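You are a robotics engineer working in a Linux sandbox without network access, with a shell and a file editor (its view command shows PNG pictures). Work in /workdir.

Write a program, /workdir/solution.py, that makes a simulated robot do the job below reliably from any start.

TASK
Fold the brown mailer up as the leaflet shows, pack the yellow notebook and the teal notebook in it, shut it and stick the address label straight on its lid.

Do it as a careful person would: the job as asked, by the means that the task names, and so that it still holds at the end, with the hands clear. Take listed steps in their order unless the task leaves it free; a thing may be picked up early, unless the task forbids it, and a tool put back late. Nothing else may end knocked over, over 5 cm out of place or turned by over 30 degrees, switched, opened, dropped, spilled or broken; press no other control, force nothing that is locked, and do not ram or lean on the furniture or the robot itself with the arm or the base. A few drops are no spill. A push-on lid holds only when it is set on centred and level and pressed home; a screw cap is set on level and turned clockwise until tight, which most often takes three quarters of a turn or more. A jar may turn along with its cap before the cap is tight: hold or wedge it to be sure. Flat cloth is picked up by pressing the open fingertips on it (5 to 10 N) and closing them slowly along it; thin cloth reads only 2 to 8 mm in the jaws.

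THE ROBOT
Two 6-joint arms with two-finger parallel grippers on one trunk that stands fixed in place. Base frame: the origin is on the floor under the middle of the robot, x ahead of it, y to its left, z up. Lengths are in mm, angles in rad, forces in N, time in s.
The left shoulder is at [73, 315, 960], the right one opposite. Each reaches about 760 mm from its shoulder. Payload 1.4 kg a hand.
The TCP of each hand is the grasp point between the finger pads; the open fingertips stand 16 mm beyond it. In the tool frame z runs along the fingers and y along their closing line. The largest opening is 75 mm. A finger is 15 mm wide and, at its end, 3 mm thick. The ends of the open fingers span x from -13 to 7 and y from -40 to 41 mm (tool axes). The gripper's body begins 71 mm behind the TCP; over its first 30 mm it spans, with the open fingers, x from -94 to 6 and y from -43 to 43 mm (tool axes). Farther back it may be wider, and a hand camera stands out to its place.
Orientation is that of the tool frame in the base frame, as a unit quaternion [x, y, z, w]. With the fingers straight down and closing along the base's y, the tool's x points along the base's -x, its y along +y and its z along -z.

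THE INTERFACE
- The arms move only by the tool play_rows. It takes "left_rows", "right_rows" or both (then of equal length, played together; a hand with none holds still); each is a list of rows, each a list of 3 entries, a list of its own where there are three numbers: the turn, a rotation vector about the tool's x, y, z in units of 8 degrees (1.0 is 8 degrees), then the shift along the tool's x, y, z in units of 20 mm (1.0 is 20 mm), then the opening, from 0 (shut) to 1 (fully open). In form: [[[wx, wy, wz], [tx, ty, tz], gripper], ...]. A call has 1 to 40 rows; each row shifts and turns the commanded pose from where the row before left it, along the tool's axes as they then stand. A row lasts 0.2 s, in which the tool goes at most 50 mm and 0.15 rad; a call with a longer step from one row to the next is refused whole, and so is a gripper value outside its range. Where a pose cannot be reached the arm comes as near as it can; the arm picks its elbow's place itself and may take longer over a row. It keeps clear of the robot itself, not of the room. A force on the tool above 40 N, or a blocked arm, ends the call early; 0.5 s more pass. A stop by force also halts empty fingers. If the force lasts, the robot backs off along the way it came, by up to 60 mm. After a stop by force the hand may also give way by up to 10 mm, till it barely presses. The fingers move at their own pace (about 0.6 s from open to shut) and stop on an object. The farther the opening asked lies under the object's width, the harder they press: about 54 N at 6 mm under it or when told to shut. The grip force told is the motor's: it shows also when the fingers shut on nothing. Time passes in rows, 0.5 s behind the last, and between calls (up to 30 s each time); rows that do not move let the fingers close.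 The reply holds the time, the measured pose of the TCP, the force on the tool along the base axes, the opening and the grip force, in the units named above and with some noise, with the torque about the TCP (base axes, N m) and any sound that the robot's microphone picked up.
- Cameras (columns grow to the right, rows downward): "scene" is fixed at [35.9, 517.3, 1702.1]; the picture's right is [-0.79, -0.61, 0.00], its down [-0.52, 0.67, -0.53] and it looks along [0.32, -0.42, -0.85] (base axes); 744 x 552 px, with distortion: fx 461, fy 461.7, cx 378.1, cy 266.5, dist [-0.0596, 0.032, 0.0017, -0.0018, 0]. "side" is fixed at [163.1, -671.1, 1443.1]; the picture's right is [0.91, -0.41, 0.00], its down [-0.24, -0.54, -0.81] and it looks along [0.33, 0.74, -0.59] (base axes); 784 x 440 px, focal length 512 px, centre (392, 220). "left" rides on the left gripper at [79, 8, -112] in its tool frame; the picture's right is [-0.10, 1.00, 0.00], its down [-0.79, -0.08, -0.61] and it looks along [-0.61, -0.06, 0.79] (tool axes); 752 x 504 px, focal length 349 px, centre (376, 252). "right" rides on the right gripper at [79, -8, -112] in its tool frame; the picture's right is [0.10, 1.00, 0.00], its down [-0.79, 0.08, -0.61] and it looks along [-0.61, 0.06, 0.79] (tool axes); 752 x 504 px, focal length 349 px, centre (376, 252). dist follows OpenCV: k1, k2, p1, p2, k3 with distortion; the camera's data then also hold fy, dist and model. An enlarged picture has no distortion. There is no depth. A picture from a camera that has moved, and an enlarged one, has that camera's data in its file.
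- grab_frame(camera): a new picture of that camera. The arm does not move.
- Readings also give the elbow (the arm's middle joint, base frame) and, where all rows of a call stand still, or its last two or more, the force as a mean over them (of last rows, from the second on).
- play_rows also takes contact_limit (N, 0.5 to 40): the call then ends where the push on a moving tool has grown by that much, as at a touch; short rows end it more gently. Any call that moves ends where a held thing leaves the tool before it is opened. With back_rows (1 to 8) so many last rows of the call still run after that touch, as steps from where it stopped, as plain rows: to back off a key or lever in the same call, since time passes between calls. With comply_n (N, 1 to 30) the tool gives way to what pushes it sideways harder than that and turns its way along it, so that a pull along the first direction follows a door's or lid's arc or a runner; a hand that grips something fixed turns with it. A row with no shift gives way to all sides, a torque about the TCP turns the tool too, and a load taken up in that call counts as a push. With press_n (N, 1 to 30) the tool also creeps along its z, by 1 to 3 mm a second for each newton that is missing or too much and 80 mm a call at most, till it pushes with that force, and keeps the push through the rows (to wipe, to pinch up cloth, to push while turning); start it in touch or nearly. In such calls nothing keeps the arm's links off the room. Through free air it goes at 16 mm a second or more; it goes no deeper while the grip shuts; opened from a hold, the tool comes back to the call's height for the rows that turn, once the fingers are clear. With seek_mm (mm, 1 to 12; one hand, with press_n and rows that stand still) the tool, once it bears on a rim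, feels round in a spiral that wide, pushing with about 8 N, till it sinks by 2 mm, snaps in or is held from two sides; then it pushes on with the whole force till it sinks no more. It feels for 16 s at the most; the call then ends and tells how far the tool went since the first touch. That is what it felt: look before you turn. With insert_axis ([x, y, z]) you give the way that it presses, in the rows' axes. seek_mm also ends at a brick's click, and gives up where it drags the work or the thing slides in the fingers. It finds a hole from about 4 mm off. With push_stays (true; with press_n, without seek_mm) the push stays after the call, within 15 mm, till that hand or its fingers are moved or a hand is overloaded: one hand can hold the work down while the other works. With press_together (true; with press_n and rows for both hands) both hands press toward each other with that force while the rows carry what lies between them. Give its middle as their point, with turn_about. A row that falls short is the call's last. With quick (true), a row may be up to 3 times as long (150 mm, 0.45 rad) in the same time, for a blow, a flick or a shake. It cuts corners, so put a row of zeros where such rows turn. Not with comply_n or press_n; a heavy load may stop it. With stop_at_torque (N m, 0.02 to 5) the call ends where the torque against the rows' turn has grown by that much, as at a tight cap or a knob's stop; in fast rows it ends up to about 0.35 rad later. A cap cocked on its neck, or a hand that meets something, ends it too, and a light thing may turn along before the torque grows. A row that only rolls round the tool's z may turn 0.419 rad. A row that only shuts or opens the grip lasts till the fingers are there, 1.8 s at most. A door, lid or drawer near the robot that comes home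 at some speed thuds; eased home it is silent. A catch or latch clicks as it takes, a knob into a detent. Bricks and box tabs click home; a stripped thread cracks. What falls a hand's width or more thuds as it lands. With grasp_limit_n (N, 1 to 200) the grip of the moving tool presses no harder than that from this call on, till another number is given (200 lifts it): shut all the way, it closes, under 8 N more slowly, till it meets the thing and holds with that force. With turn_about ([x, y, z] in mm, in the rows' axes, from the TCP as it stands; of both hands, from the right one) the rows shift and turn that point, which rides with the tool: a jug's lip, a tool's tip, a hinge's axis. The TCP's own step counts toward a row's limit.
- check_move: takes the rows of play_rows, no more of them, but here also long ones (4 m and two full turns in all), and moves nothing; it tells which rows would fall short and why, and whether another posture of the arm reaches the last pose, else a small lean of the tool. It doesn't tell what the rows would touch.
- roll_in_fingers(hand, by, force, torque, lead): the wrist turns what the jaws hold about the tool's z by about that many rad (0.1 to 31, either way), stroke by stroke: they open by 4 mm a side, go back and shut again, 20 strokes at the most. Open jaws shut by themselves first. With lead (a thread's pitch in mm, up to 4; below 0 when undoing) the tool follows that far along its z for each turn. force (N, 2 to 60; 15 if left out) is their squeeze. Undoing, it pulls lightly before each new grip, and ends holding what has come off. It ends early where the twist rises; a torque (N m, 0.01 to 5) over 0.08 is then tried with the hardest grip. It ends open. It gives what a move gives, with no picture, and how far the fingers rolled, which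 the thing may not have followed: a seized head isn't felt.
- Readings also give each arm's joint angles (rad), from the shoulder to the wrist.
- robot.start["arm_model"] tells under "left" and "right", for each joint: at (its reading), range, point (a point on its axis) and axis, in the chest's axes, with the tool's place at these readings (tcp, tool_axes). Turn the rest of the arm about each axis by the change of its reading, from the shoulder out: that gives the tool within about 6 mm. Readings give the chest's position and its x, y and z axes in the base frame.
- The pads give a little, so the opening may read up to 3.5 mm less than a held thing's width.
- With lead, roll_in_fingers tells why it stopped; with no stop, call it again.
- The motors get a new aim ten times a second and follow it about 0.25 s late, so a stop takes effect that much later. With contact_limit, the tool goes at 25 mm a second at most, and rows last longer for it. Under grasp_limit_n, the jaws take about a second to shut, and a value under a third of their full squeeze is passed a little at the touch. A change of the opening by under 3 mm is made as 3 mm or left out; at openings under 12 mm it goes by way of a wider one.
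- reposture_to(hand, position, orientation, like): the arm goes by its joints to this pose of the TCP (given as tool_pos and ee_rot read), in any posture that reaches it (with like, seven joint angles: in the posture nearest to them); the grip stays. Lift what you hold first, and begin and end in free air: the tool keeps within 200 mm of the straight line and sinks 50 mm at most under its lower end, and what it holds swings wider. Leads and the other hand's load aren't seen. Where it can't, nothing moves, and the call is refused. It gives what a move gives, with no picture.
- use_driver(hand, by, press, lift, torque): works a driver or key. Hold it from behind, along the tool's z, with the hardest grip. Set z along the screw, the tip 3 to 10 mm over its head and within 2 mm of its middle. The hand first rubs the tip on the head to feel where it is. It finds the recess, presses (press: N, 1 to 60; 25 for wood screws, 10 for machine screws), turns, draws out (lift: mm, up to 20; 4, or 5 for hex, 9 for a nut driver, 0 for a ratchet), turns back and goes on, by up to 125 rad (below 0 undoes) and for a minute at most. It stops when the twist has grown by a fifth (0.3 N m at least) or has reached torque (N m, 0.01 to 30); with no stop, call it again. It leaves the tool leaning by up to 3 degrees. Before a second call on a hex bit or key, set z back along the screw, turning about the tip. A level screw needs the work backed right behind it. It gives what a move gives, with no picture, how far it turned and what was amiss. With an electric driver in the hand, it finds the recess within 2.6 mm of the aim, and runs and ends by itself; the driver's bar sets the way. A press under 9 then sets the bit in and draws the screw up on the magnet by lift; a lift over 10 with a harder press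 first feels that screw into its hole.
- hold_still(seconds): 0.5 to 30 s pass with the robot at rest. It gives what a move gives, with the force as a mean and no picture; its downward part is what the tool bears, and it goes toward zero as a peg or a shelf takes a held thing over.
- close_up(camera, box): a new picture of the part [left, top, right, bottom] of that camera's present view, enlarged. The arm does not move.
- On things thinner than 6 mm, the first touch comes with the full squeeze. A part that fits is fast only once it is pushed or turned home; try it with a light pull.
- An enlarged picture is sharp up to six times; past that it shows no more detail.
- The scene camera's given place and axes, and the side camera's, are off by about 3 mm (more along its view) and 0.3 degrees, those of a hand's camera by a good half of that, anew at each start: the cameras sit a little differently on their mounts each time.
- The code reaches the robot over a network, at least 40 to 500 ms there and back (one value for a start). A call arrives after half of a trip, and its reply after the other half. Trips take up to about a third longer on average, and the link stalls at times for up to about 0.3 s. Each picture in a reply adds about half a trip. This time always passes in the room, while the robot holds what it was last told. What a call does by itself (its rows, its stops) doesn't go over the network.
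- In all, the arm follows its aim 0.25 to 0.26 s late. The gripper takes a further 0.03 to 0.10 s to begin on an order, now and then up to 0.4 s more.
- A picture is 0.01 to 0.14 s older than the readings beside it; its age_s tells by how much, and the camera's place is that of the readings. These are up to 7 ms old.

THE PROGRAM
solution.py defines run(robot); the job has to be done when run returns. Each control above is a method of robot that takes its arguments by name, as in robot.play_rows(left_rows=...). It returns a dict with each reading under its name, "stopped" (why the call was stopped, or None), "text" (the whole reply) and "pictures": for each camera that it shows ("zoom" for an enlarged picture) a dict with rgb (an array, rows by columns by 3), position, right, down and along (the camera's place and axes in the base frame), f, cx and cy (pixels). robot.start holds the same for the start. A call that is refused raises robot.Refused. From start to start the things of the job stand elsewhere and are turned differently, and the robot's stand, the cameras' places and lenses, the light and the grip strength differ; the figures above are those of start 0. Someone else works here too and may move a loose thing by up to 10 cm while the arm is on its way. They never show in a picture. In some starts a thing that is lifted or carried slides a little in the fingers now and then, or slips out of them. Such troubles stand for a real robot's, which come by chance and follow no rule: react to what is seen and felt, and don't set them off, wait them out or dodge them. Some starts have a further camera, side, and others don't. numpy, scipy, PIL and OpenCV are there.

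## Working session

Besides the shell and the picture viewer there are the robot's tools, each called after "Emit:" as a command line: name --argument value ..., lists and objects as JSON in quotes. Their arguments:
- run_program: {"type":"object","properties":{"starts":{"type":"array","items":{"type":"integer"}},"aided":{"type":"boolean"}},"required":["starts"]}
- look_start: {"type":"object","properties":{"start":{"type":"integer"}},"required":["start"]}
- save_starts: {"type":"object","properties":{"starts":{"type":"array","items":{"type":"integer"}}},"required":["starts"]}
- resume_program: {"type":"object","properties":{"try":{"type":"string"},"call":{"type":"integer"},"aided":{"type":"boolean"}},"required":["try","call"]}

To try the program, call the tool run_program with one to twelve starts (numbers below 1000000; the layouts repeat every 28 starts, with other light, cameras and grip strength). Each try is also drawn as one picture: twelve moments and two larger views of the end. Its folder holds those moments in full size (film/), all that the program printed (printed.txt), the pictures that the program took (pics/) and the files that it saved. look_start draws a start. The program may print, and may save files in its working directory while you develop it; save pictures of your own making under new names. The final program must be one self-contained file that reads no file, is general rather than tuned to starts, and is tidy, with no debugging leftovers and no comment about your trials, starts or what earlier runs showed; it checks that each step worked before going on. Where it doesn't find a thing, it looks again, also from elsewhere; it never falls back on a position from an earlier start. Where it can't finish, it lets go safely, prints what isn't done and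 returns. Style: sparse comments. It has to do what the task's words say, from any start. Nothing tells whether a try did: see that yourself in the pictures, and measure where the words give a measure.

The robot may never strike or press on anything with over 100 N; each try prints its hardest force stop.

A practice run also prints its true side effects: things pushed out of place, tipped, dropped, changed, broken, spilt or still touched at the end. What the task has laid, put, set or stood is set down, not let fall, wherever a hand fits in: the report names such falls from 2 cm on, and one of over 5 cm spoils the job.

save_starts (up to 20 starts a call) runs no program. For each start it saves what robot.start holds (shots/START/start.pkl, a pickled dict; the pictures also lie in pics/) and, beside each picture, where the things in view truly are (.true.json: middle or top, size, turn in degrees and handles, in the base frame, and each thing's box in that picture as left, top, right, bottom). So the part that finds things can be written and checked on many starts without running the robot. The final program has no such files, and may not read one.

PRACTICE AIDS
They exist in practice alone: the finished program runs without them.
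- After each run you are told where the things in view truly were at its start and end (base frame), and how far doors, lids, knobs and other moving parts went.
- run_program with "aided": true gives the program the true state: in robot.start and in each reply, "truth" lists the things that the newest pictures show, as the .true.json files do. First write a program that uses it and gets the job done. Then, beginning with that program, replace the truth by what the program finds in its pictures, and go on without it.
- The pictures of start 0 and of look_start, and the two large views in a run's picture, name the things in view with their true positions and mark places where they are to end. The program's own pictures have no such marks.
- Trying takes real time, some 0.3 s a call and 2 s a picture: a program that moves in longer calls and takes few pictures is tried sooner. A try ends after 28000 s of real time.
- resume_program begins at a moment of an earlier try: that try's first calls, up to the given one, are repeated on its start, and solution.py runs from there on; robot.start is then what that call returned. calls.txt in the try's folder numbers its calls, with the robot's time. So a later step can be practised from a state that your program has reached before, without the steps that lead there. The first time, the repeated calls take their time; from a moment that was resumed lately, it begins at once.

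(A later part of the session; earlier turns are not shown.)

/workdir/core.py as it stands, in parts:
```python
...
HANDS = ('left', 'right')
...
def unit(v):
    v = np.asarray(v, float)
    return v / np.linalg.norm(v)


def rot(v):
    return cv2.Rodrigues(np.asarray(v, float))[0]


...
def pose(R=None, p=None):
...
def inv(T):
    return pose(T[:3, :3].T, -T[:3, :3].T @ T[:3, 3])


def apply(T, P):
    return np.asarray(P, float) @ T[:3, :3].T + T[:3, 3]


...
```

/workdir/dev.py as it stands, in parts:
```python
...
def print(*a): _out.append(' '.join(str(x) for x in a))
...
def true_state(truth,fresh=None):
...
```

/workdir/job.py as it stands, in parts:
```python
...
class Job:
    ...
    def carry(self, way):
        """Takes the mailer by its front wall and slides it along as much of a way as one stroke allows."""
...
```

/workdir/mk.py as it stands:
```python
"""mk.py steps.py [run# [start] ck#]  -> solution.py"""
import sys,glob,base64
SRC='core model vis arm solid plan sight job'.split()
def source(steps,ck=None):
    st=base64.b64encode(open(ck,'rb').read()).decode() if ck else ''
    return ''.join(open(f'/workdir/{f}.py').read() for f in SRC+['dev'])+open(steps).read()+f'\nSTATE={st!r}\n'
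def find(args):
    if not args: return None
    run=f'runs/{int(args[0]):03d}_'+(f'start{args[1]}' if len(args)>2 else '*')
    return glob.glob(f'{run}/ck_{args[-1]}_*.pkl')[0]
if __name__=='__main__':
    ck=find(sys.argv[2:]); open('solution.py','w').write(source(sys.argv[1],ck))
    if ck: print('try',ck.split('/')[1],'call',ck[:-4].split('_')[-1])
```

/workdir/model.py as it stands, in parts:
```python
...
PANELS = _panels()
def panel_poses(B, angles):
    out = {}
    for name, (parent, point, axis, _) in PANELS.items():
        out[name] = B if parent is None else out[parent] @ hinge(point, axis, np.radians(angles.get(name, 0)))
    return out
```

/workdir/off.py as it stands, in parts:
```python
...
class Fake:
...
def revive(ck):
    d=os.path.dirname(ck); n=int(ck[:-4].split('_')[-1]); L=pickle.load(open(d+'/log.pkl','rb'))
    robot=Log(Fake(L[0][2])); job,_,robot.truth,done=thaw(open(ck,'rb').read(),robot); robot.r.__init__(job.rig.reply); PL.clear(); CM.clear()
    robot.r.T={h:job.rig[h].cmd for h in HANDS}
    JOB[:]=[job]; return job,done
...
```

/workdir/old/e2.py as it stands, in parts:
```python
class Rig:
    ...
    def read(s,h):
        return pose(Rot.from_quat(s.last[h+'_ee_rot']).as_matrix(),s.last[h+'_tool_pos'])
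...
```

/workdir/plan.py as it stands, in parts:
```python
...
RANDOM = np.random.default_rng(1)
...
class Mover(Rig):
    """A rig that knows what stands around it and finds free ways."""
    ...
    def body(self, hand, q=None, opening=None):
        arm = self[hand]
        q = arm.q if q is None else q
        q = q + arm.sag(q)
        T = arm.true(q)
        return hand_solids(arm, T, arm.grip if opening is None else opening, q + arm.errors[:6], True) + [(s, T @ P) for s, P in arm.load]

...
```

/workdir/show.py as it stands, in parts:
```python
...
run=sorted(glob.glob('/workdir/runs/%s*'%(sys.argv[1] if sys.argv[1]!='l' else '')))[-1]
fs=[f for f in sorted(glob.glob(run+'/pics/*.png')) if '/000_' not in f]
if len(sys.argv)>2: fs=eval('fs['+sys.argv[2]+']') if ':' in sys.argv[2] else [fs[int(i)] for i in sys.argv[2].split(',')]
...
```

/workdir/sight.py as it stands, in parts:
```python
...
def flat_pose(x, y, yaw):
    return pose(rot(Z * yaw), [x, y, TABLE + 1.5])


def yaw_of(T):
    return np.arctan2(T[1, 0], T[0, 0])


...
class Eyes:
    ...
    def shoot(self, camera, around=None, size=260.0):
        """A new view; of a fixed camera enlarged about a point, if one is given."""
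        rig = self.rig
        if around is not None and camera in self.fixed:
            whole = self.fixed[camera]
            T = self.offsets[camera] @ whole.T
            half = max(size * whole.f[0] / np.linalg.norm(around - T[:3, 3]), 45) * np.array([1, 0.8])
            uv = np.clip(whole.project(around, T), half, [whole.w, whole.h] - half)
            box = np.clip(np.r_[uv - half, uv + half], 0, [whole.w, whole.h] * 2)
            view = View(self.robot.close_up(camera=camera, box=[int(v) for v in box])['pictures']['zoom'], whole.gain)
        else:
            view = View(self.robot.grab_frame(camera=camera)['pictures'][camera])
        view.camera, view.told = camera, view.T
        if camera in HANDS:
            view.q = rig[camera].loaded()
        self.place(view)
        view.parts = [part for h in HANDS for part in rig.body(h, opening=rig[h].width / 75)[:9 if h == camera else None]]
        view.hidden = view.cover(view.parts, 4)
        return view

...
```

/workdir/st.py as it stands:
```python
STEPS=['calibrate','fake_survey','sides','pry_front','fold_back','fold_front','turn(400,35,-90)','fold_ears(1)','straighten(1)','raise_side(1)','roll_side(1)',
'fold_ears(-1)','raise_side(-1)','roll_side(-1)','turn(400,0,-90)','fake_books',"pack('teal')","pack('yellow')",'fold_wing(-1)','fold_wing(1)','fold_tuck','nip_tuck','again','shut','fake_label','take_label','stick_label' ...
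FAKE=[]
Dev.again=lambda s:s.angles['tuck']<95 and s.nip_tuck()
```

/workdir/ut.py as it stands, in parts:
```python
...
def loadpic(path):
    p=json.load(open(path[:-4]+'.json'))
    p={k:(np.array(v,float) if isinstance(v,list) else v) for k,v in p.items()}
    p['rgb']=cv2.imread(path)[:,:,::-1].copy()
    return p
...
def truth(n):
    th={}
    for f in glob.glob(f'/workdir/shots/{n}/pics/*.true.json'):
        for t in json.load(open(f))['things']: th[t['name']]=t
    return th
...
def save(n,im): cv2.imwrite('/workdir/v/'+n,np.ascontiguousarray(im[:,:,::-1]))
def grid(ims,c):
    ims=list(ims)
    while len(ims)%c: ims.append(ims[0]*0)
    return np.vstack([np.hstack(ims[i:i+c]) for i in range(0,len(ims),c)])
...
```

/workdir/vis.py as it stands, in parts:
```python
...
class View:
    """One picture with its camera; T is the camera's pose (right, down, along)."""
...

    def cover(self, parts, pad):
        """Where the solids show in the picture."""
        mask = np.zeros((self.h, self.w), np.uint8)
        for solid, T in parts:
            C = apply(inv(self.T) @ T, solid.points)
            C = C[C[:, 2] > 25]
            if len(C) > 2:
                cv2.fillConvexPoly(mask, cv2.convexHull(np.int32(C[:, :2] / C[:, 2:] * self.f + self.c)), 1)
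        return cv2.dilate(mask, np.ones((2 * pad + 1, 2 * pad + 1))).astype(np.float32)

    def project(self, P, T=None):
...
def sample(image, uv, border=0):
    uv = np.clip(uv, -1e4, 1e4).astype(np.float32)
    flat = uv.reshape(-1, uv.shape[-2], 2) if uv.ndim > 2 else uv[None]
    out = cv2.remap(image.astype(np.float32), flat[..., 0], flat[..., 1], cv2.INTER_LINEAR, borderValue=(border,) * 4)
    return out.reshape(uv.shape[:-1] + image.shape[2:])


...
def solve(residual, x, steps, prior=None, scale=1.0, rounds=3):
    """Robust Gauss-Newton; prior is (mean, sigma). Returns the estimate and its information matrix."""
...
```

View /workdir/v/a.jpg

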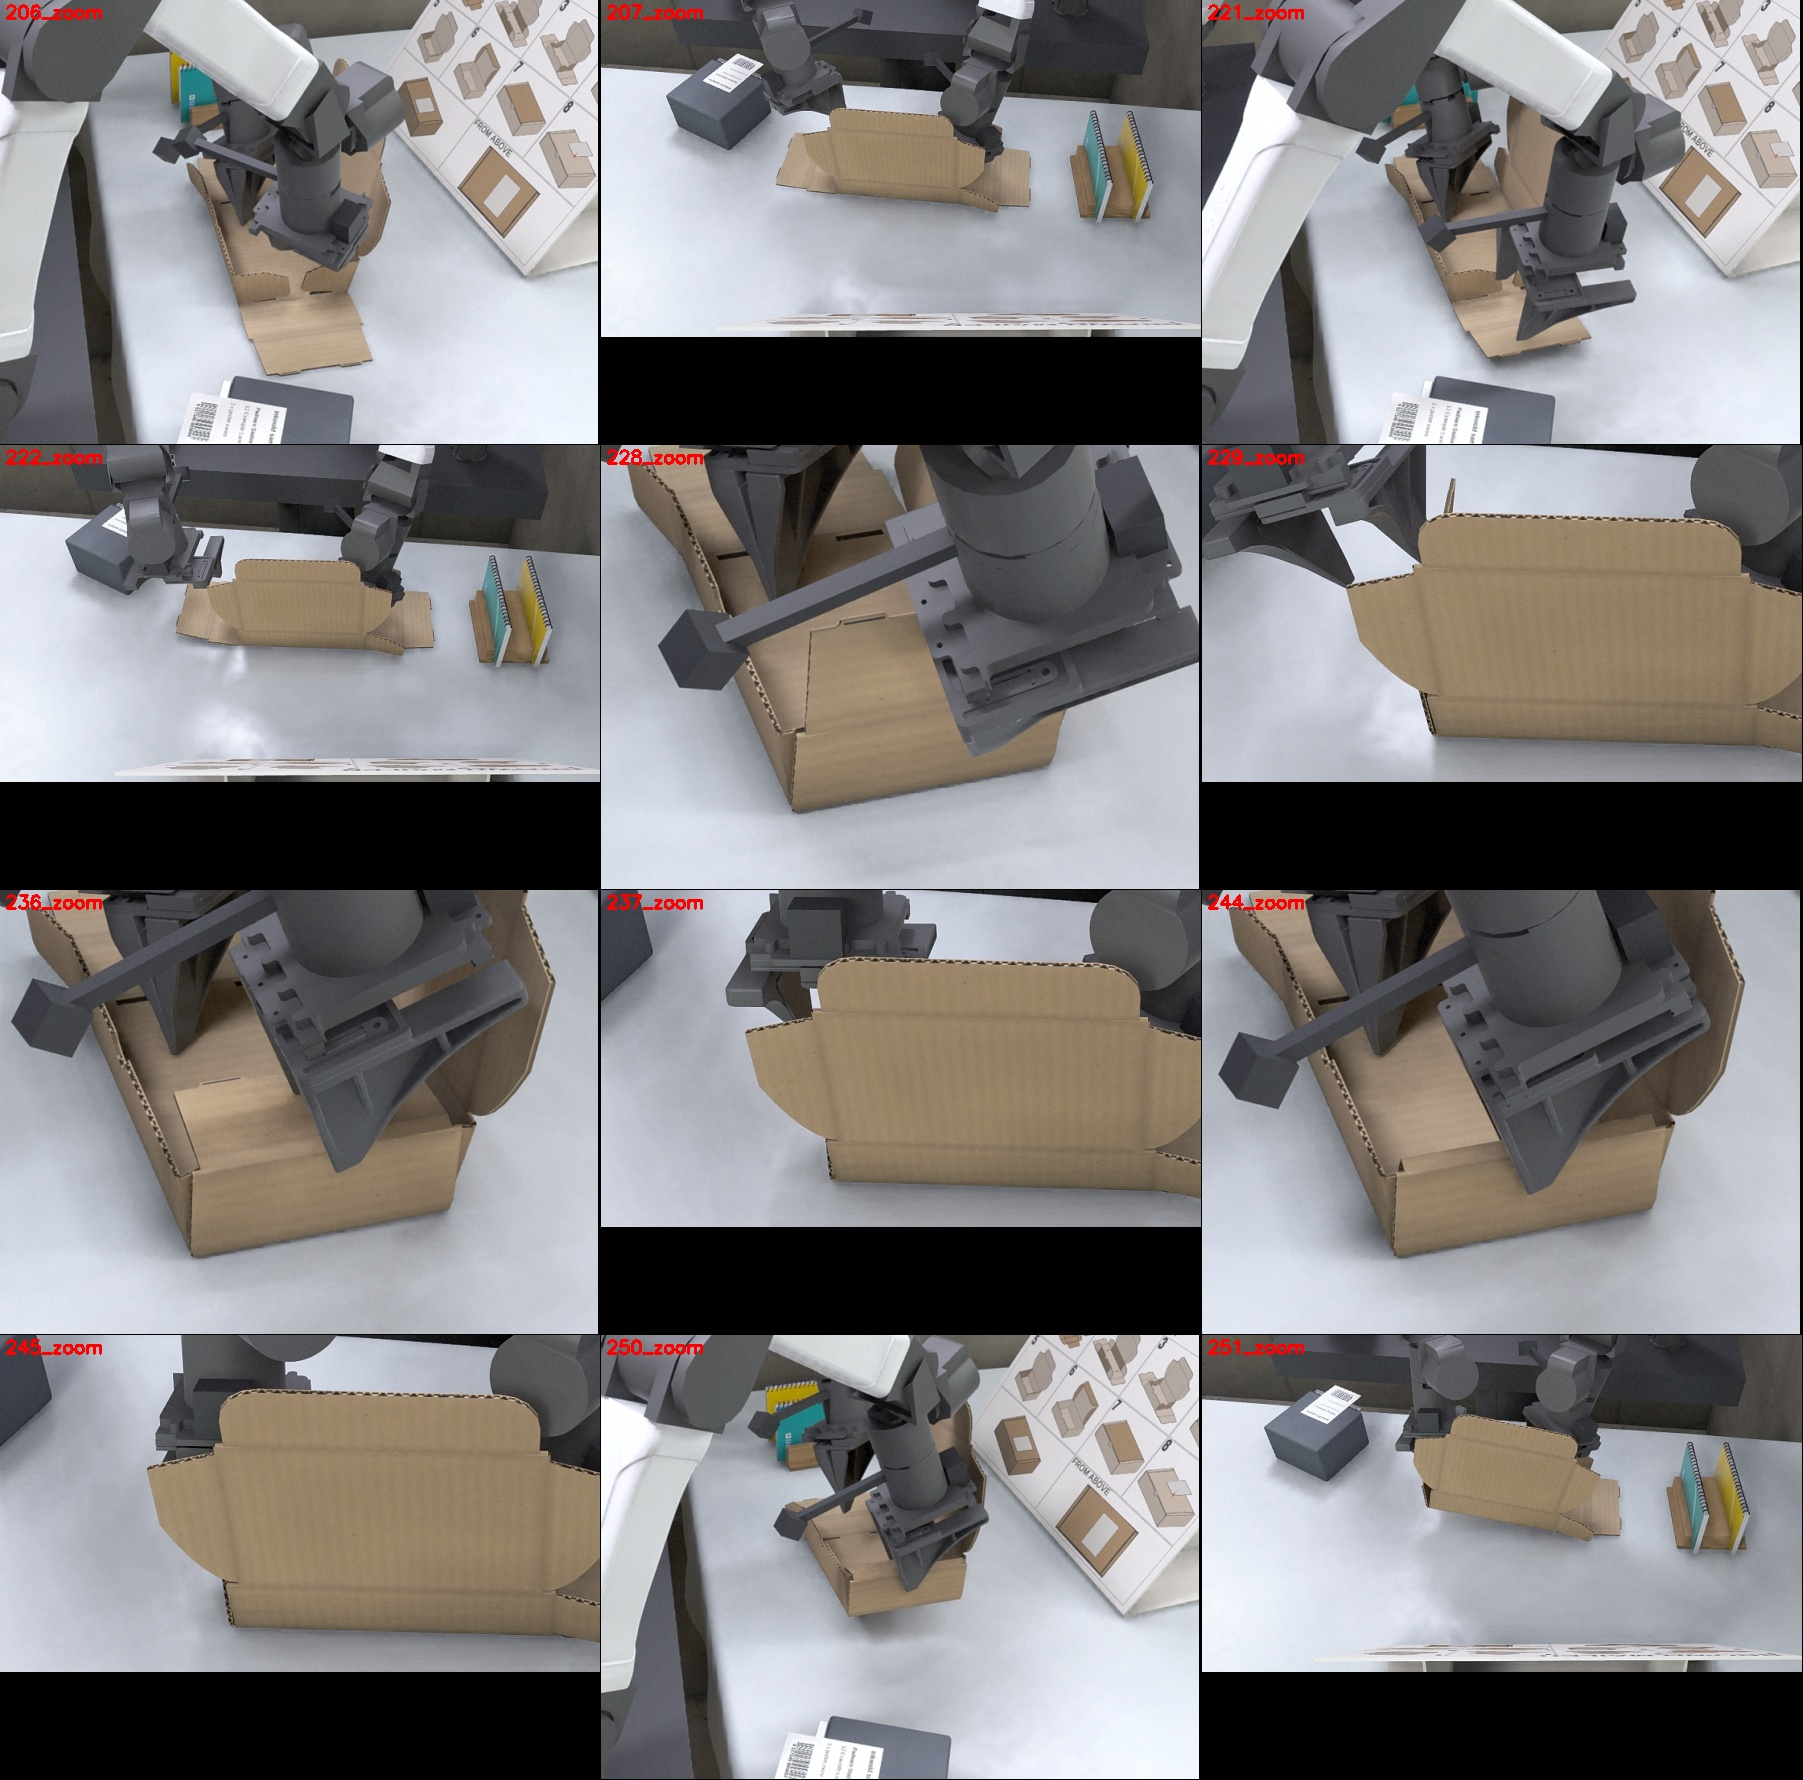

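```bash
cd /workdir
cat > track.py <<'E'


NAMES = list(PANELS)
CORNER = np.array([-215.0, -125.0])


def _chart():
    """The number of the panel at each half millimetre of the flat blank."""
    chart = np.full((840, 860), 255, np.uint8)
    for i, (*_, outline) in enumerate(PANELS.values()):
        cv2.fillPoly(chart, [np.int32((outline[:, :2] - CORNER) * 32 - 8)], i, shift=4)
    return chart


CHART = _chart()


def charted(P, chart=CHART):
    ij = np.clip((P[..., :2] - CORNER) * 2, 0, [859, 839]).astype(int)
    return chart[ij[..., 1], ij[..., 0]]


def _rims(step=5.0):
    """Points on the cut edges and creases: panel, place, outward direction, and whether it is a crease."""
    rows = []
    for i, (parent, point, axis, outline) in enumerate(PANELS.values()):
        for a, b in zip(outline, np.roll(outline, -1, 0)):
            n, out = max(1, round(np.linalg.norm(b - a) / step)), np.cross(unit(b - a), Z)
            for p in a + (b - a) * (np.arange(n)[:, None] + 0.5) / n:
                if charted(p + out) == 255 and not (abs(p[0]) > 198 and abs(abs(p[1]) - 33) < 14):
                    rows.append([i, *p, *out, 0])
                elif parent and np.linalg.norm(np.cross(p - point, axis)) < 0.1:
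                    rows += [[i, *p, *out, s] for s in (1, -1)]
    rows = np.array(rows)
    return rows[:, 0].astype(int), rows[:, 1:4], rows[:, 4:7], rows[:, 7]


def _lineage():
    """Which panels each crease carries."""
    carries = np.eye(len(NAMES), dtype=bool)
    for i, (parent, *_) in enumerate(PANELS.values()):
        if parent:
            carries[:, i] |= carries[:, NAMES.index(parent)]
    return carries


RIM_PANEL, RIM, RIM_OUT, RIM_CREASE = _rims()
CARRIES = _lineage()


def stacked(B, angles):
    return np.array(list(panel_poses(B, angles).values()))


def dot(a, b):
    return np.einsum('...i,...i->...', a, b)


def first_hit(poses, eye, P):
    """How far before each point the ray from the eye meets card (mm); -inf if it meets none."""
    R = poses[:, :3, :3]
    start, ways = np.einsum('kji,kj->ki', R, eye - poses[:, :3, 3])[:, None], (P - eye) @ R
    t = -start[..., 2] / np.where(np.abs(ways[..., 2]) < 1e-6, 1e-6, ways[..., 2])
    met = (charted(start + t[..., None] * ways) == np.arange(len(R))[:, None]) & (t > 0)
    return (1 - np.where(met, t, np.inf).min(0)) * np.linalg.norm(P - eye, axis=1)


def shown_edges(view, T, poses, panels=None):
    """Edges at which the card's colour ends in a view: panel, place, direction across, and both in the picture."""
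    keep = slice(None) if panels is None else panels[RIM_PANEL]
    panel, crease, eye = RIM_PANEL[keep], RIM_CREASE[keep], T[:3, 3]
    R = poses[panel, :3, :3]
    P, out, normal = np.einsum('nij,nj->ni', R, RIM[keep]) + poses[panel, :3, 3], np.einsum('nij,nj->ni', R, RIM_OUT[keep]), R[:, :, 2]
    across = np.cross(np.cross(normal, out), P - eye)
    slant = np.linalg.norm(across, axis=1) / np.linalg.norm(P - eye, axis=1)
    across *= (np.where(crease != 0, crease, np.where(dot(across, out) < 0, -1, 1)) / np.linalg.norm(across, axis=1))[:, None]
    face = 1.5 * normal * np.sign(dot(eye - P, normal))[:, None]
    band = np.where((crease == 0) & (dot(eye - P, out) > 0), 2 * np.abs(dot(face, across)), 0)
    near = np.where((crease != 0)[:, None], P + 1.5 * across, P + face)
    own, inside, beyond = first_hit(poses, eye, np.vstack([near, near - 3 * across, near + (band[:, None] + 2.5) * across])).reshape(3, -1)
    free = (own < 2) & (beyond < 2) & (slant > 0.35)
    falls, rises = free & (inside > -np.inf) & ((beyond == -np.inf) | (band > 1.5)), free & (beyond > -np.inf) & (band > 1.5)
    panel, Q, across = np.r_[panel[falls], panel[rises]], np.vstack([near[falls], (P - face)[rises]]), np.vstack([across[falls], -across[rises]])
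    uv = view.project(Q, T)
    step = view.project(Q + across, T) - uv
    seen = view.inside(uv, 4) & ((Q - eye) @ T[:3, 2] > 60)
    if seen.any():
        seen &= sample(view.hidden, uv, 1) < 0.01
    return panel[seen], Q[seen], across[seen], uv[seen], step[seen]


def steps_in_colour(view, uv, step, reach):
    """Where the card's colour falls most near each edge point (mm across), and by what share."""
    scale = np.linalg.norm(step, axis=1)[:, None, None]
    t = np.linspace(-reach, reach, 2 * int(min(reach * 2, 14)) + 1)
    line, half = uv[:, None] + t[:, None] * step[:, None], step[:, None] / scale * np.maximum(1.1, scale * max(0.8, t[1] - t[0]))
    before, after = sample(view.warm, line - half), sample(view.warm, line + half)
    fall = np.where((sample(view.hidden, line, 1) < 0.01) & (before < 150), before - after, 0)
    k, i = np.arange(len(uv)), np.argmax(fall * (1 - 0.5 * (t / reach) ** 2), 1).clip(1, len(t) - 2)
    a, b, c = fall[k, i - 1], fall[k, i], fall[k, i + 1]
    return t[i] + np.clip((a - c) / np.minimum(a - 2 * b + c, -1e-6) / 2, -1, 1) * (t[1] - t[0]), b / (np.abs(before[k, i]) + 25)


def rates(poses, panel, Q, across):
    """How edge points move across with the mailer's x, y and turn and with each crease (per mm or degree)."""
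    points = np.array([apply(T, 0 * Z if p[1] is None else p[1]) for T, p in zip(poses, PANELS.values())])
    axes = np.array([T[:3, :3] @ (Z if p[2] is None else p[2]) for T, p in zip(poses, PANELS.values())])
    turns = dot(np.cross(axes, Q[:, None] - points), across[:, None]) * CARRIES[:, panel].T
    return np.c_[across[:, :2], np.radians(turns)]


class Tracker:
    """Fits the mailer's place and creases to the edges in some views. The state is x, y, yaw and the creases, in mm and degrees."""
    WOBBLE = np.array([0.003] * 3 + [0.8] * 3)

    def __init__(self, views, state, sigma):
        self.views, self.mean, self.sigma, self.state = views, state.copy(), sigma, state.copy()
        self.nudges = np.zeros((len(views), 6))

    @staticmethod
    def unpack(state):
        return flat_pose(*state[:2], np.radians(state[2])), dict(zip(NAMES[1:], state[3:]))

    def edges(self, state, panels=None):
        poses = stacked(*self.unpack(state))
        for k, view in enumerate(self.views):
            T = pose(rot(self.nudges[k, :3]) @ view.T[:3, :3], view.T[:3, 3] + self.nudges[k, 3:])
            found = shown_edges(view, T, poses, panels)
            if len(found[0]):
                yield k, view, poses, found

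    def fit(self, reaches, panels=None):
        """Leaves the uncertainty of the state, and per panel the edge points looked for and found."""
        n = len(self.state)
        prior = np.r_[self.sigma, np.tile(self.WOBBLE, len(self.views))] ** -2.0
        for reach in reaches:
            rows, misses, noises = [np.zeros((0, len(prior)))], [[]], [[]]
            self.sought, self.found = np.zeros((2, len(NAMES)))
            for k, view, poses, (panel, Q, across, uv, step) in self.edges(self.state, panels):
                miss, share = steps_in_colour(view, uv, step, reach)
                noise, ok = np.hypot(0.6, 0.5 / np.linalg.norm(step, axis=1)), share > 0.13
                J = np.zeros((len(Q), len(prior)))
                J[:, :n], J[:, n + 6 * k:n + 6 * k + 6] = rates(poses, panel, Q, across), -np.c_[np.cross(Q - view.T[:3, 3], across), across]
                rows, misses, noises = rows + [J[ok]], misses + [miss[ok]], noises + [noise[ok]]
                self.sought += np.bincount(panel, minlength=len(NAMES))
                self.found += np.bincount(panel[ok & (np.abs(miss) < 1.8 * noise)], minlength=len(NAMES))
            J, miss, noise = np.vstack(rows), np.concatenate(misses), np.concatenate(noises)
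            off, change = np.r_[self.state - self.mean, self.nudges.ravel()], np.zeros(len(prior))
            for width in (0.7 * reach, 0.5 * reach, 0.35 * reach, 0.35 * reach):
                weight = 0.25 / noise ** 2 / (1 + ((miss - J @ change) / np.maximum(width, 1.5 * noise)) ** 2) ** 2
                H = J.T @ (J * weight[:, None]) + np.diag(prior)
                change = np.linalg.solve(H, J.T @ (weight * miss) - prior * off)
            self.state += change[:n]
            self.nudges += change[n:].reshape(-1, 6)
        self.spread = np.linalg.inv(H)[:n, :n]

    def agreement(self, state, panels):
        """Edge points found less those missed, plus the card-coloured area that the state explains."""
        total, poses = 0.0, stacked(*self.unpack(state))
        for _, view, _, (_, _, _, uv, step) in self.edges(state, panels):
            total += (np.clip(steps_in_colour(view, uv, step, 2.0)[1] / 0.3, 0, 1) - 0.45).sum()
        for view in self.views:
            mask = np.zeros_like(view.coarse, np.uint8)
            for T, (*_, outline) in zip(poses, PANELS.values()):
                cv2.fillPoly(mask, [np.int32(np.clip(view.project(apply(T, outline)), -3000, 3000) * 4)], 1, shift=4)
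            total += (mask * view.coarse).sum() * (4 * np.linalg.norm(poses[0, :3, 3] - view.T[:3, 3]) / view.f[0]) ** 2 / 80
        return total

    def search(self, ranges):
        """Fits the panels that have stayed, then tries each loose crease over its range."""
        loose = [i for i, name in enumerate(NAMES) if name in ranges]
        self.fit((16, 10, 6, 4, 3), ~CARRIES[loose].any(0))
        for i in loose:
            later = [j for j in loose if j > i]
            panels = CARRIES[i] & ~CARRIES[later].any(0)
            length = max(np.linalg.norm(np.cross(RIM[panels[RIM_PANEL]] - PANELS[NAMES[i]][1], PANELS[NAMES[i]][2]), axis=1))
            tries = np.tile(self.state, (int(np.radians(np.ptp(ranges[NAMES[i]])) * length / 3.5) + 2, 1))
            tries[:, i + 2] = np.linspace(*ranges[NAMES[i]], len(tries))
            self.state = max(tries, key=lambda s: self.agreement(s, panels) - 0.5 * ((s[i + 2] - self.mean[i + 2]) / self.sigma[i + 2]) ** 2)
            self.fit((4,), ~CARRIES[later].any(0))
        self.fit((6, 4, 3, 2.5, 2.5))
        return self.found.sum() / (self.sought.sum() + 20)
E
python - <<'E'
s=open('/workdir/sight.py').read()
s=s.replace("""        view.hidden = view.cover(view.parts, 4)
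""","""        view.hide(view.parts)
""")
open('/workdir/sight.py','w').write(s)
s=open('/workdir/vis.py').read()
s=s.replace('''    def cover(self, parts, pad):
        """Where the solids show in the picture."""
''','''    def hide(self, parts):
        self.hidden = self.cover(parts, 4)
        self.coarse = np.where(self.hidden > 0, 0, 2.0 * self.card - 1)[::4, ::4]

    def cover(self, parts, pad):
        """Where the solids show in the picture."""
''')
open('/workdir/vis.py','w').write(s)
s=open('/workdir/mk.py').read()
s=s.replace("'core model vis arm solid plan sight job'","'core model vis arm solid plan track sight job'")
open('/workdir/mk.py','w').write(s)
E
cat draw.py; python - <<'E'
import pickle,glob,sys
sys.argv=['x']
import os; os.chdir('/workdir')
from off import *
S,G=pickle.load(open('runs/057_start19/shots.pkl','rb'))
print(len(S),[ (s['n'],s['camera']) for s in S]); print(sorted(os.listdir('runs/057_start19/pics'))[:50:2])
E
```

```text
import numpy as np,cv2
from scipy.spatial import ConvexHull
def draw(groups,B,view=(-60,30),size=420,span=520,centre=(0,20,70),title=''):
    """groups: [(parts,colour)], seen in frame B from bearing/elevation"""
    a,e=np.radians(view); d=np.array([np.cos(a)*np.cos(e),np.sin(a)*np.cos(e),np.sin(e)]); r=np.array([-np.sin(a),np.cos(a),0]); u=np.cross(d,r)
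    M=np.array([r,-u,d]); k=size/span; im=np.full((size,size,3),245,np.uint8); zb=np.full((size,size),-1e9); Bi=np.linalg.inv(B)
    for parts,col in groups:
        for s,T in parts:
            D=Bi@T; P=(s.corners@D[:3,:3].T+D[:3,3]-centre)@M.T; h=ConvexHull(P)
            for tri,eq in zip(h.simplices,h.equations):
                if eq[2]<=1e-3: continue
                q=P[tri,:2]*k+size/2; x0,y0=np.clip(q.min(0).astype(int)-1,0,size); x1,y1=np.clip(q.max(0).astype(int)+2,0,size)
                if x1<=x0 or y1<=y0: continue
                m=np.zeros((y1-y0,x1-x0),np.uint8); cv2.fillConvexPoly(m,np.int32((q-[x0,y0])*16),1,shift=4); yy,xx=np.nonzero(m); yy+=y0; xx+=x0
                z=np.minimum(-(eq[0]*(xx-size/2)/k+eq[1]*(yy-size/2)/k+eq[3])/eq[2],P[tri,2].max()); ok=z>zb[yy,xx]
                zb[yy[ok],xx[ok]]=z[ok]; im[yy[ok],xx[ok]]=np.array(col)*(.62+.38*eq[:3]@[-.35,-.6,.72])
    cv2.putText(im,title,(4,14),0,.5,(0,0,0)); return im
def sheet(ims,c=3,name='v/a.jpg'):
    ims=list(ims)
    while len(ims)%c: ims.append(ims[0]*0+255)
    cv2.imwrite('/workdir/'+name,np.vstack([np.hstack(ims[i:i+c]) for i in range(0,len(ims),c)]))
22 [(213, 'scene'), (214, 'side'), (228, 'scene'), (229, 'side'), (241, 'scene'), (242, 'side'), (248, 'scene'), (249, 'side'), (266, 'scene'), (267, 'side'), (277, 'scene'), (278, 'side'), (287, 'scene'), (296, 'scene'), (297, 'side'), (305, 'scene'), (314, 'scene'), (315, 'side'), (326, 'scene'), (327, 'side'), (332, 'scene'), (333, 'side')]
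['258_zoom.json', '259_zoom.json', '275_zoom.json', '276_zoom.json', '289_zoom.json', '290_zoom.json', '296_zoom.json', '297_zoom.json', '315_zoom.json', '316_zoom.json', '327_zoom.json', '328_zoom.json', '338_zoom.json', '347_zoom.json', '348_zoom.json', '357_zoom.json', '366_zoom.json', '367_zoom.json', '379_zoom.json', '380_zoom.json', '385_zoom.json', '386_zoom.json']
```

```bash
cd /workdir && cat > tt.py <<'E'
"""helpers: views + truth from a run's shots"""
import sys; _a=sys.argv; sys.argv=_a[:1]
from off import *
sys.argv=_a
import ut
def load(run):
    d=glob.glob(f'/workdir/runs/{run}*')[0]; S,G=pickle.load(open(d+'/shots.pkl','rb')); L=pickle.load(open(d+'/log.pkl','rb'))
    fs=[f for f in sorted(glob.glob(d+'/pics/*.png'),key=lambda f:int(f.split('/')[-1].split('_')[0])) if '/000_' not in f]
    for s,f in zip(S,fs): s['file']=f
    return S,G,Mover(Fake(L[0][2]))
def view_of(s,rig):
    v=View(ut.loadpic(s['file']),s['gain']); v.told=v.T; v.T=s['T']; v.camera=s['camera']
    for h in HANDS: rig[h].q,rig[h].width,rig[h].errors=s['q'][h]
    v.hide([part for h in HANDS for part in rig.body(h,opening=rig[h].width/75)[:9 if h==v.camera else None]]); return v
def state_of(s,G):
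    B,A=true_state(s['truth'],s['fresh']); B=G@B
    return np.r_[B[:2,3],np.degrees(yaw_of(B)),[A.get(n,0) for n in NAMES[1:]]]
def overlay(t,state=None,W=600):
    ims=[]
    for k,v,poses,(panel,Q,across,uv,step) in t.edges(t.state if state is None else state):
        im=np.clip(255*(v.rgb/255)**.8,0,255).astype(np.uint8); im[v.hidden>0]//=2; m,sh=steps_in_colour(v,uv,step,2.5)
        f=W/max(v.w,v.h/.74); im=cv2.resize(im,None,fx=f,fy=f,interpolation=cv2.INTER_AREA)
        for p,a,b in zip(uv,m,sh): cv2.circle(im,np.int32((p+.5)*f*16-8),18,(0,200,0) if b>.13 and abs(a)<1.5 else (255,0,0),-1,shift=4)
        o=np.zeros((int(W*.74)+1,W+1,3),np.uint8); o[:im.shape[0],:im.shape[1]]=im; ims.append(o)
    return ims
KEYS=['x','y','yaw']+NAMES[1:]
def diff(a,b,lim=1.5): return ' '.join(f'{k}{d:+.1f}' for k,d in zip(KEYS,a-b) if abs(d)>lim or k in KEYS[:3])
E
cat > q.py <<'E'
from tt import *
ims=[]
for run in sys.argv[1:]:
  S,G,rig=load(run); groups=[]
  for s in S:
    if groups and s['n']==groups[-1][-1]['n']+1: groups[-1].append(s)
    else: groups.append([s])
  for g in groups:
    V=[view_of(s,rig) for s in g]; x=state_of(g[-1],G); sig=np.r_[10,10,5,[5]*16]
    t0=time.time(); t=Tracker(V,x+RANDOM.normal(size=19)*sig*.4,sig); q=t.search({})
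    print(run,g[0]['n'],f'q={q:.2f} n={t.sought.sum():.0f} {time.time()-t0:.2f}s',diff(t.state,x,3)); ims+=overlay(t)
ut.save('a.jpg',ut.grid(ims[:12],3))
E
python q.py 057 043 060
```

```text
057 213 q=0.75 n=383 0.07s x+0.8 y+0.1 yaw-0.1 front-17.6
057 228 q=0.74 n=386 0.08s x+1.0 y-0.2 yaw+0.1 front+3.3 fearR-5.8 bearR-7.6 innerR+4.2 bearL+4.1
057 241 q=0.83 n=342 0.08s x+1.3 y-0.4 yaw+0.1 front+3.3 topL+3.3 wingL+3.8
057 248 q=0.74 n=315 0.09s x-0.5 y-1.1 yaw+0.2 tuck+4.1 innerR-3.3 outerL+5.1 topL+4.0
057 266 q=0.76 n=354 0.08s x-0.1 y-1.3 yaw+0.1 front-18.6 outerL-4.2
057 277 q=0.75 n=297 0.08s x-0.4 y-0.4 yaw-0.1 bearL-4.9 outerL-5.4
057 287 q=0.46 n=21 0.04s x+0.6 y+11.5 yaw-0.3 tuck+3.0 fearR-3.0 bearR-4.9 topR+5.1
057 296 q=0.79 n=283 0.07s x+0.3 y-0.4 yaw-0.1 front+3.1 outerL-5.4
057 305 q=0.47 n=23 0.03s x+0.4 y+7.5 yaw-0.3 front+3.1 tuck-4.3 bearL+3.9
057 314 q=0.77 n=271 0.07s x+1.1 y-0.4 yaw+0.4 bearL-4.8 outerL-5.7 innerL-3.2
057 326 q=0.35 n=312 0.07s x-10.5 y-2.1 yaw-3.3 front-3.4 back+3.5 lid-5.1 bearR+3.1 outerR+10.2 topR+4.7 innerR+5.2 wingR-4.8 innerL+3.7 wingL-3.3
057 332 q=0.72 n=326 0.07s x-0.2 y-0.1 yaw+0.3 fearL-6.9
043 58 q=0.93 n=375 0.07s x+0.4 y-0.6 yaw-0.0 topL+3.7
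043 72 q=0.94 n=483 0.08s x+0.7 y+0.4 yaw-0.1
043 80 q=0.95 n=484 0.08s x+0.8 y-0.1 yaw-0.2
043 88 q=0.96 n=470 0.07s x+0.6 y-0.2 yaw+0.0
043 104 q=0.80 n=533 0.08s x+0.6 y-1.5 yaw+0.0
043 125 q=0.78 n=459 0.08s x+2.4 y-0.7 yaw+0.0 innerR+3.2 topL+3.2
060 336 q=0.72 n=433 0.07s x-1.1 y+0.4 yaw+0.2 front-18.1 fearL+6.3 bearL-3.8
060 357 q=0.78 n=394 0.07s x-0.5 y+0.9 yaw-0.1 front+3.2 topR-3.1 fearL-3.7 bearL-3.6 outerL-3.1
060 369 q=0.73 n=573 0.08s x-1.5 y+2.2 yaw-0.0 front+19.3 fearR+8.6 bearR-4.9 bearL-3.6
060 379 q=0.65 n=609 0.07s x-2.0 y+0.1 yaw-0.1 front+3.0 innerR-4.6 bearL-3.4 topL-4.9 wingL+3.0
060 390 q=0.67 n=465 0.07s x+0.4 y+3.1 yaw-0.0 fearR-11.2 bearL-3.1
060 396 q=0.77 n=483 0.07s x-1.3 y+1.4 yaw+0.0 front+3.2 wingR+4.3 bearL-3.1
```

View /workdir/v/a.jpg

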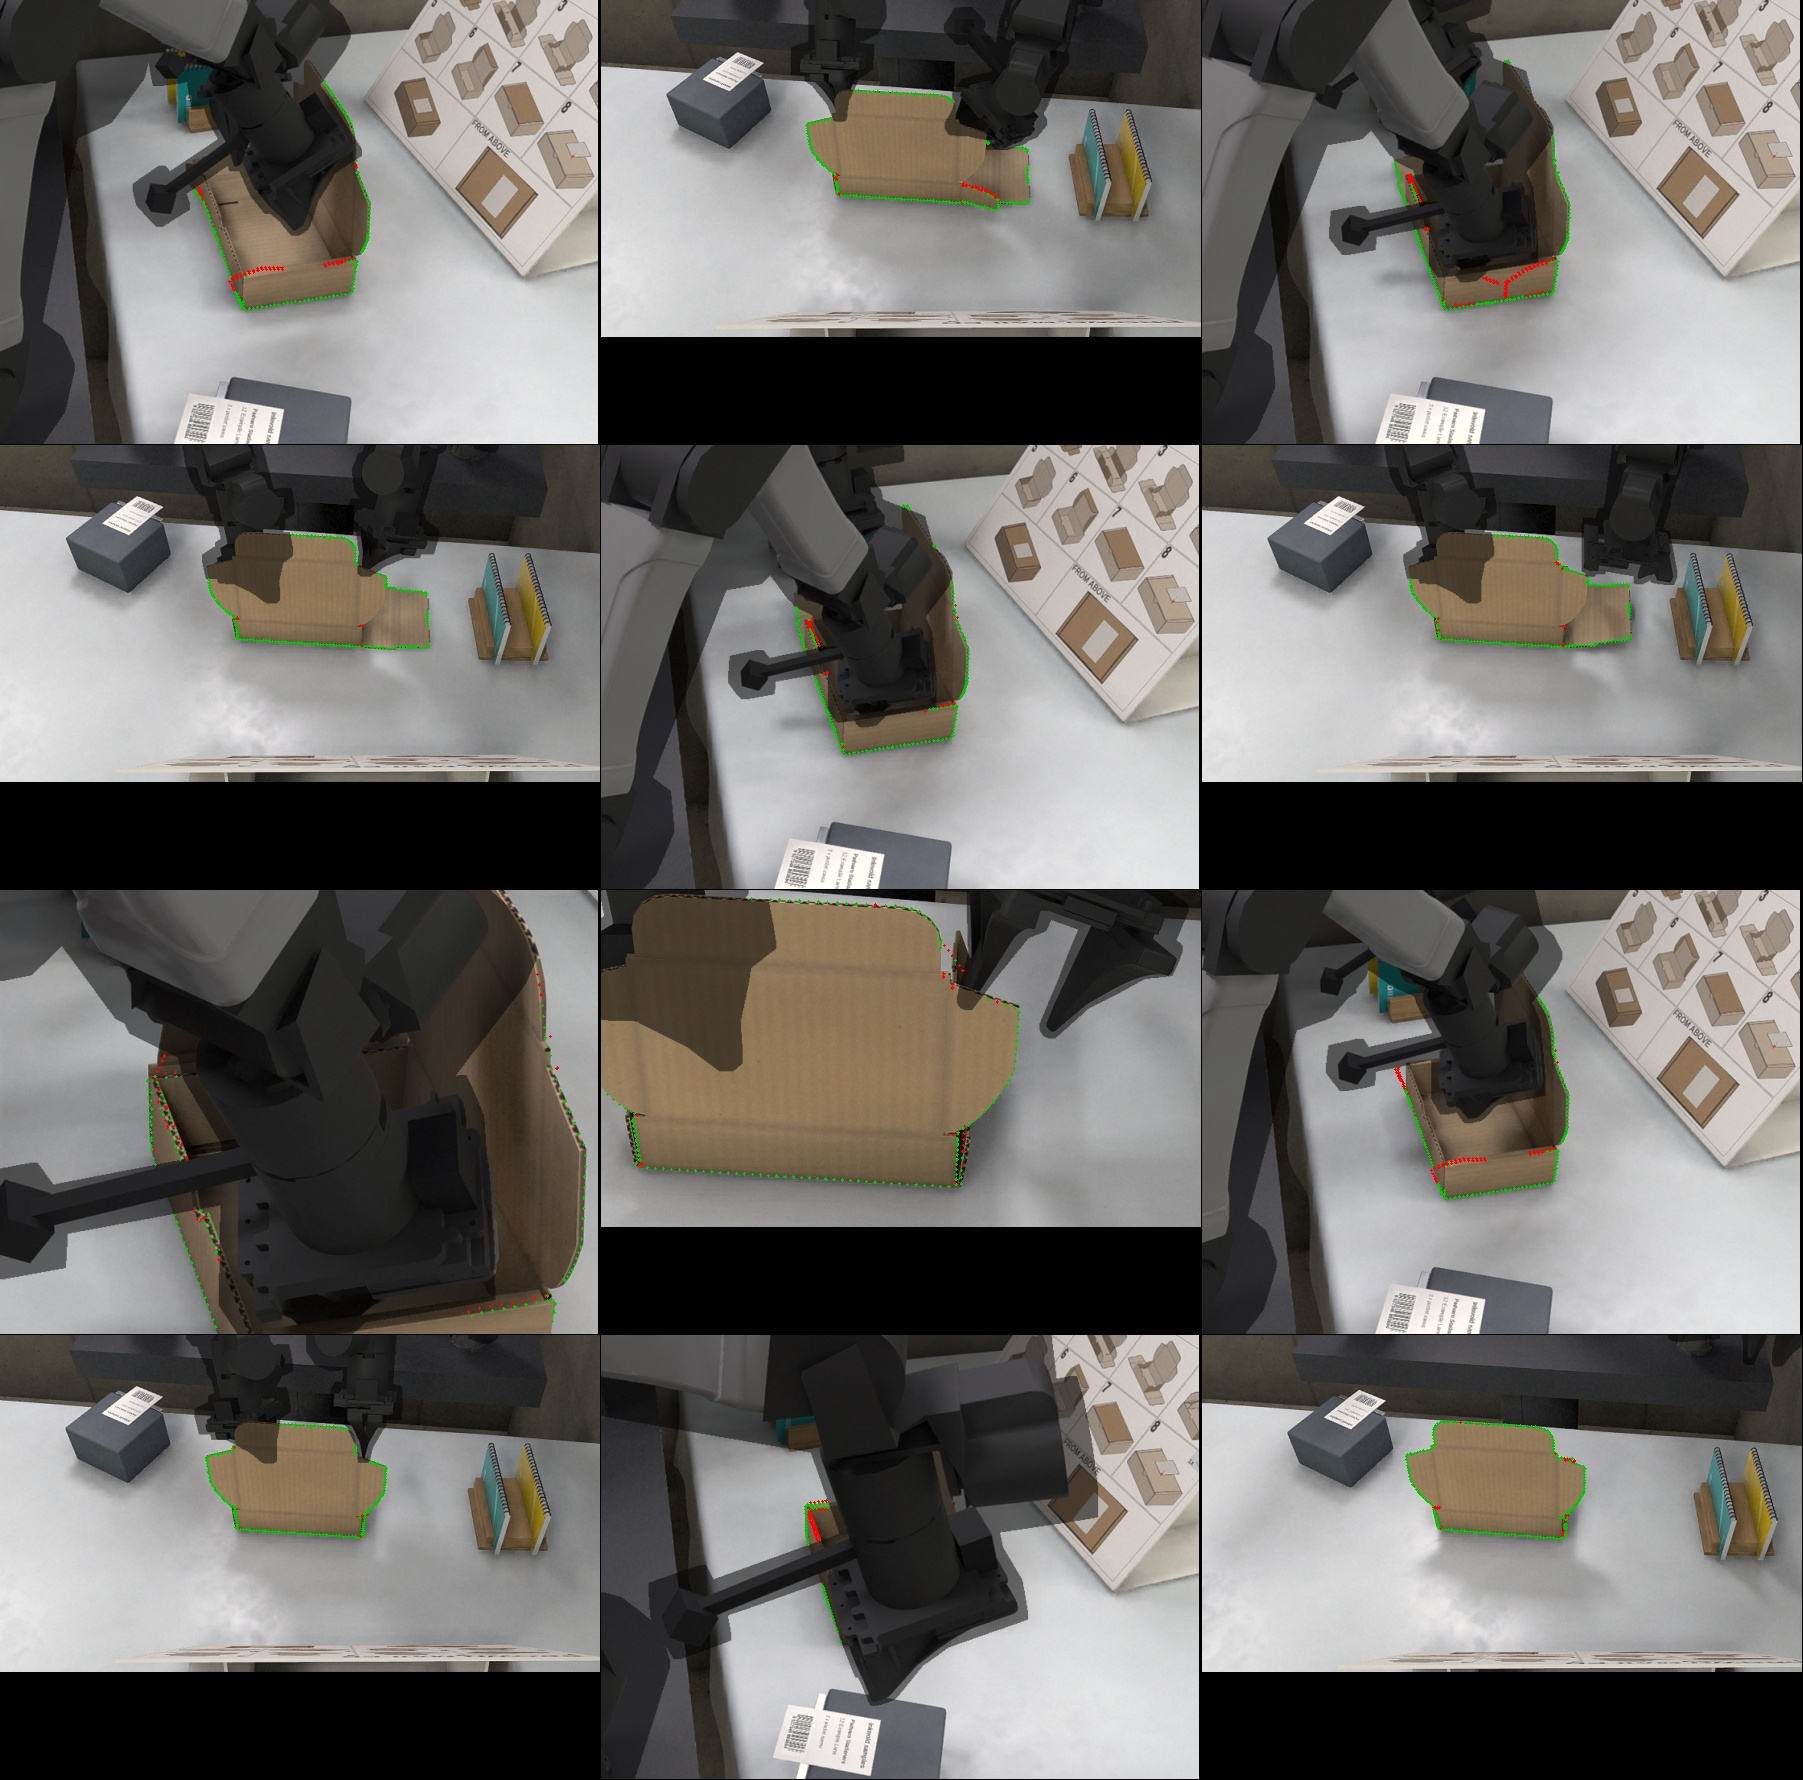

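```bash
cd /workdir && cat > q.py <<'E'
from ut import *
ims=[]
for n in (0,3,9,14,19,24):
    T=truth(n)
    for name,half in (('teal notebook',130),('address label',110)):
      best=[]
      for c,p in start(n)['pictures'].items():
        P=np.array(T[name]['centre'],float); uv=project(p,P[None])[0]; h=half*p['f']/np.linalg.norm(P-p['position'])
        if 20<uv[0]<p['rgb'].shape[1]-20 and 20<uv[1]<p['rgb'].shape[0]-20:
            M=np.array([[100/h,0,100-uv[0]*100/h],[0,100/h,100-uv[1]*100/h]]); best.append((h,cv2.warpAffine(p['rgb'],M,(200,200),flags=cv2.INTER_CUBIC)))
      best=[b[1] for b in sorted(best,key=lambda b:-b[0])]+[np.zeros((200,200,3),np.uint8)]*3
      ims+=best[:3]
save('a.jpg',grid(ims,6))
E
python q.py
```

```text
(no output)
```

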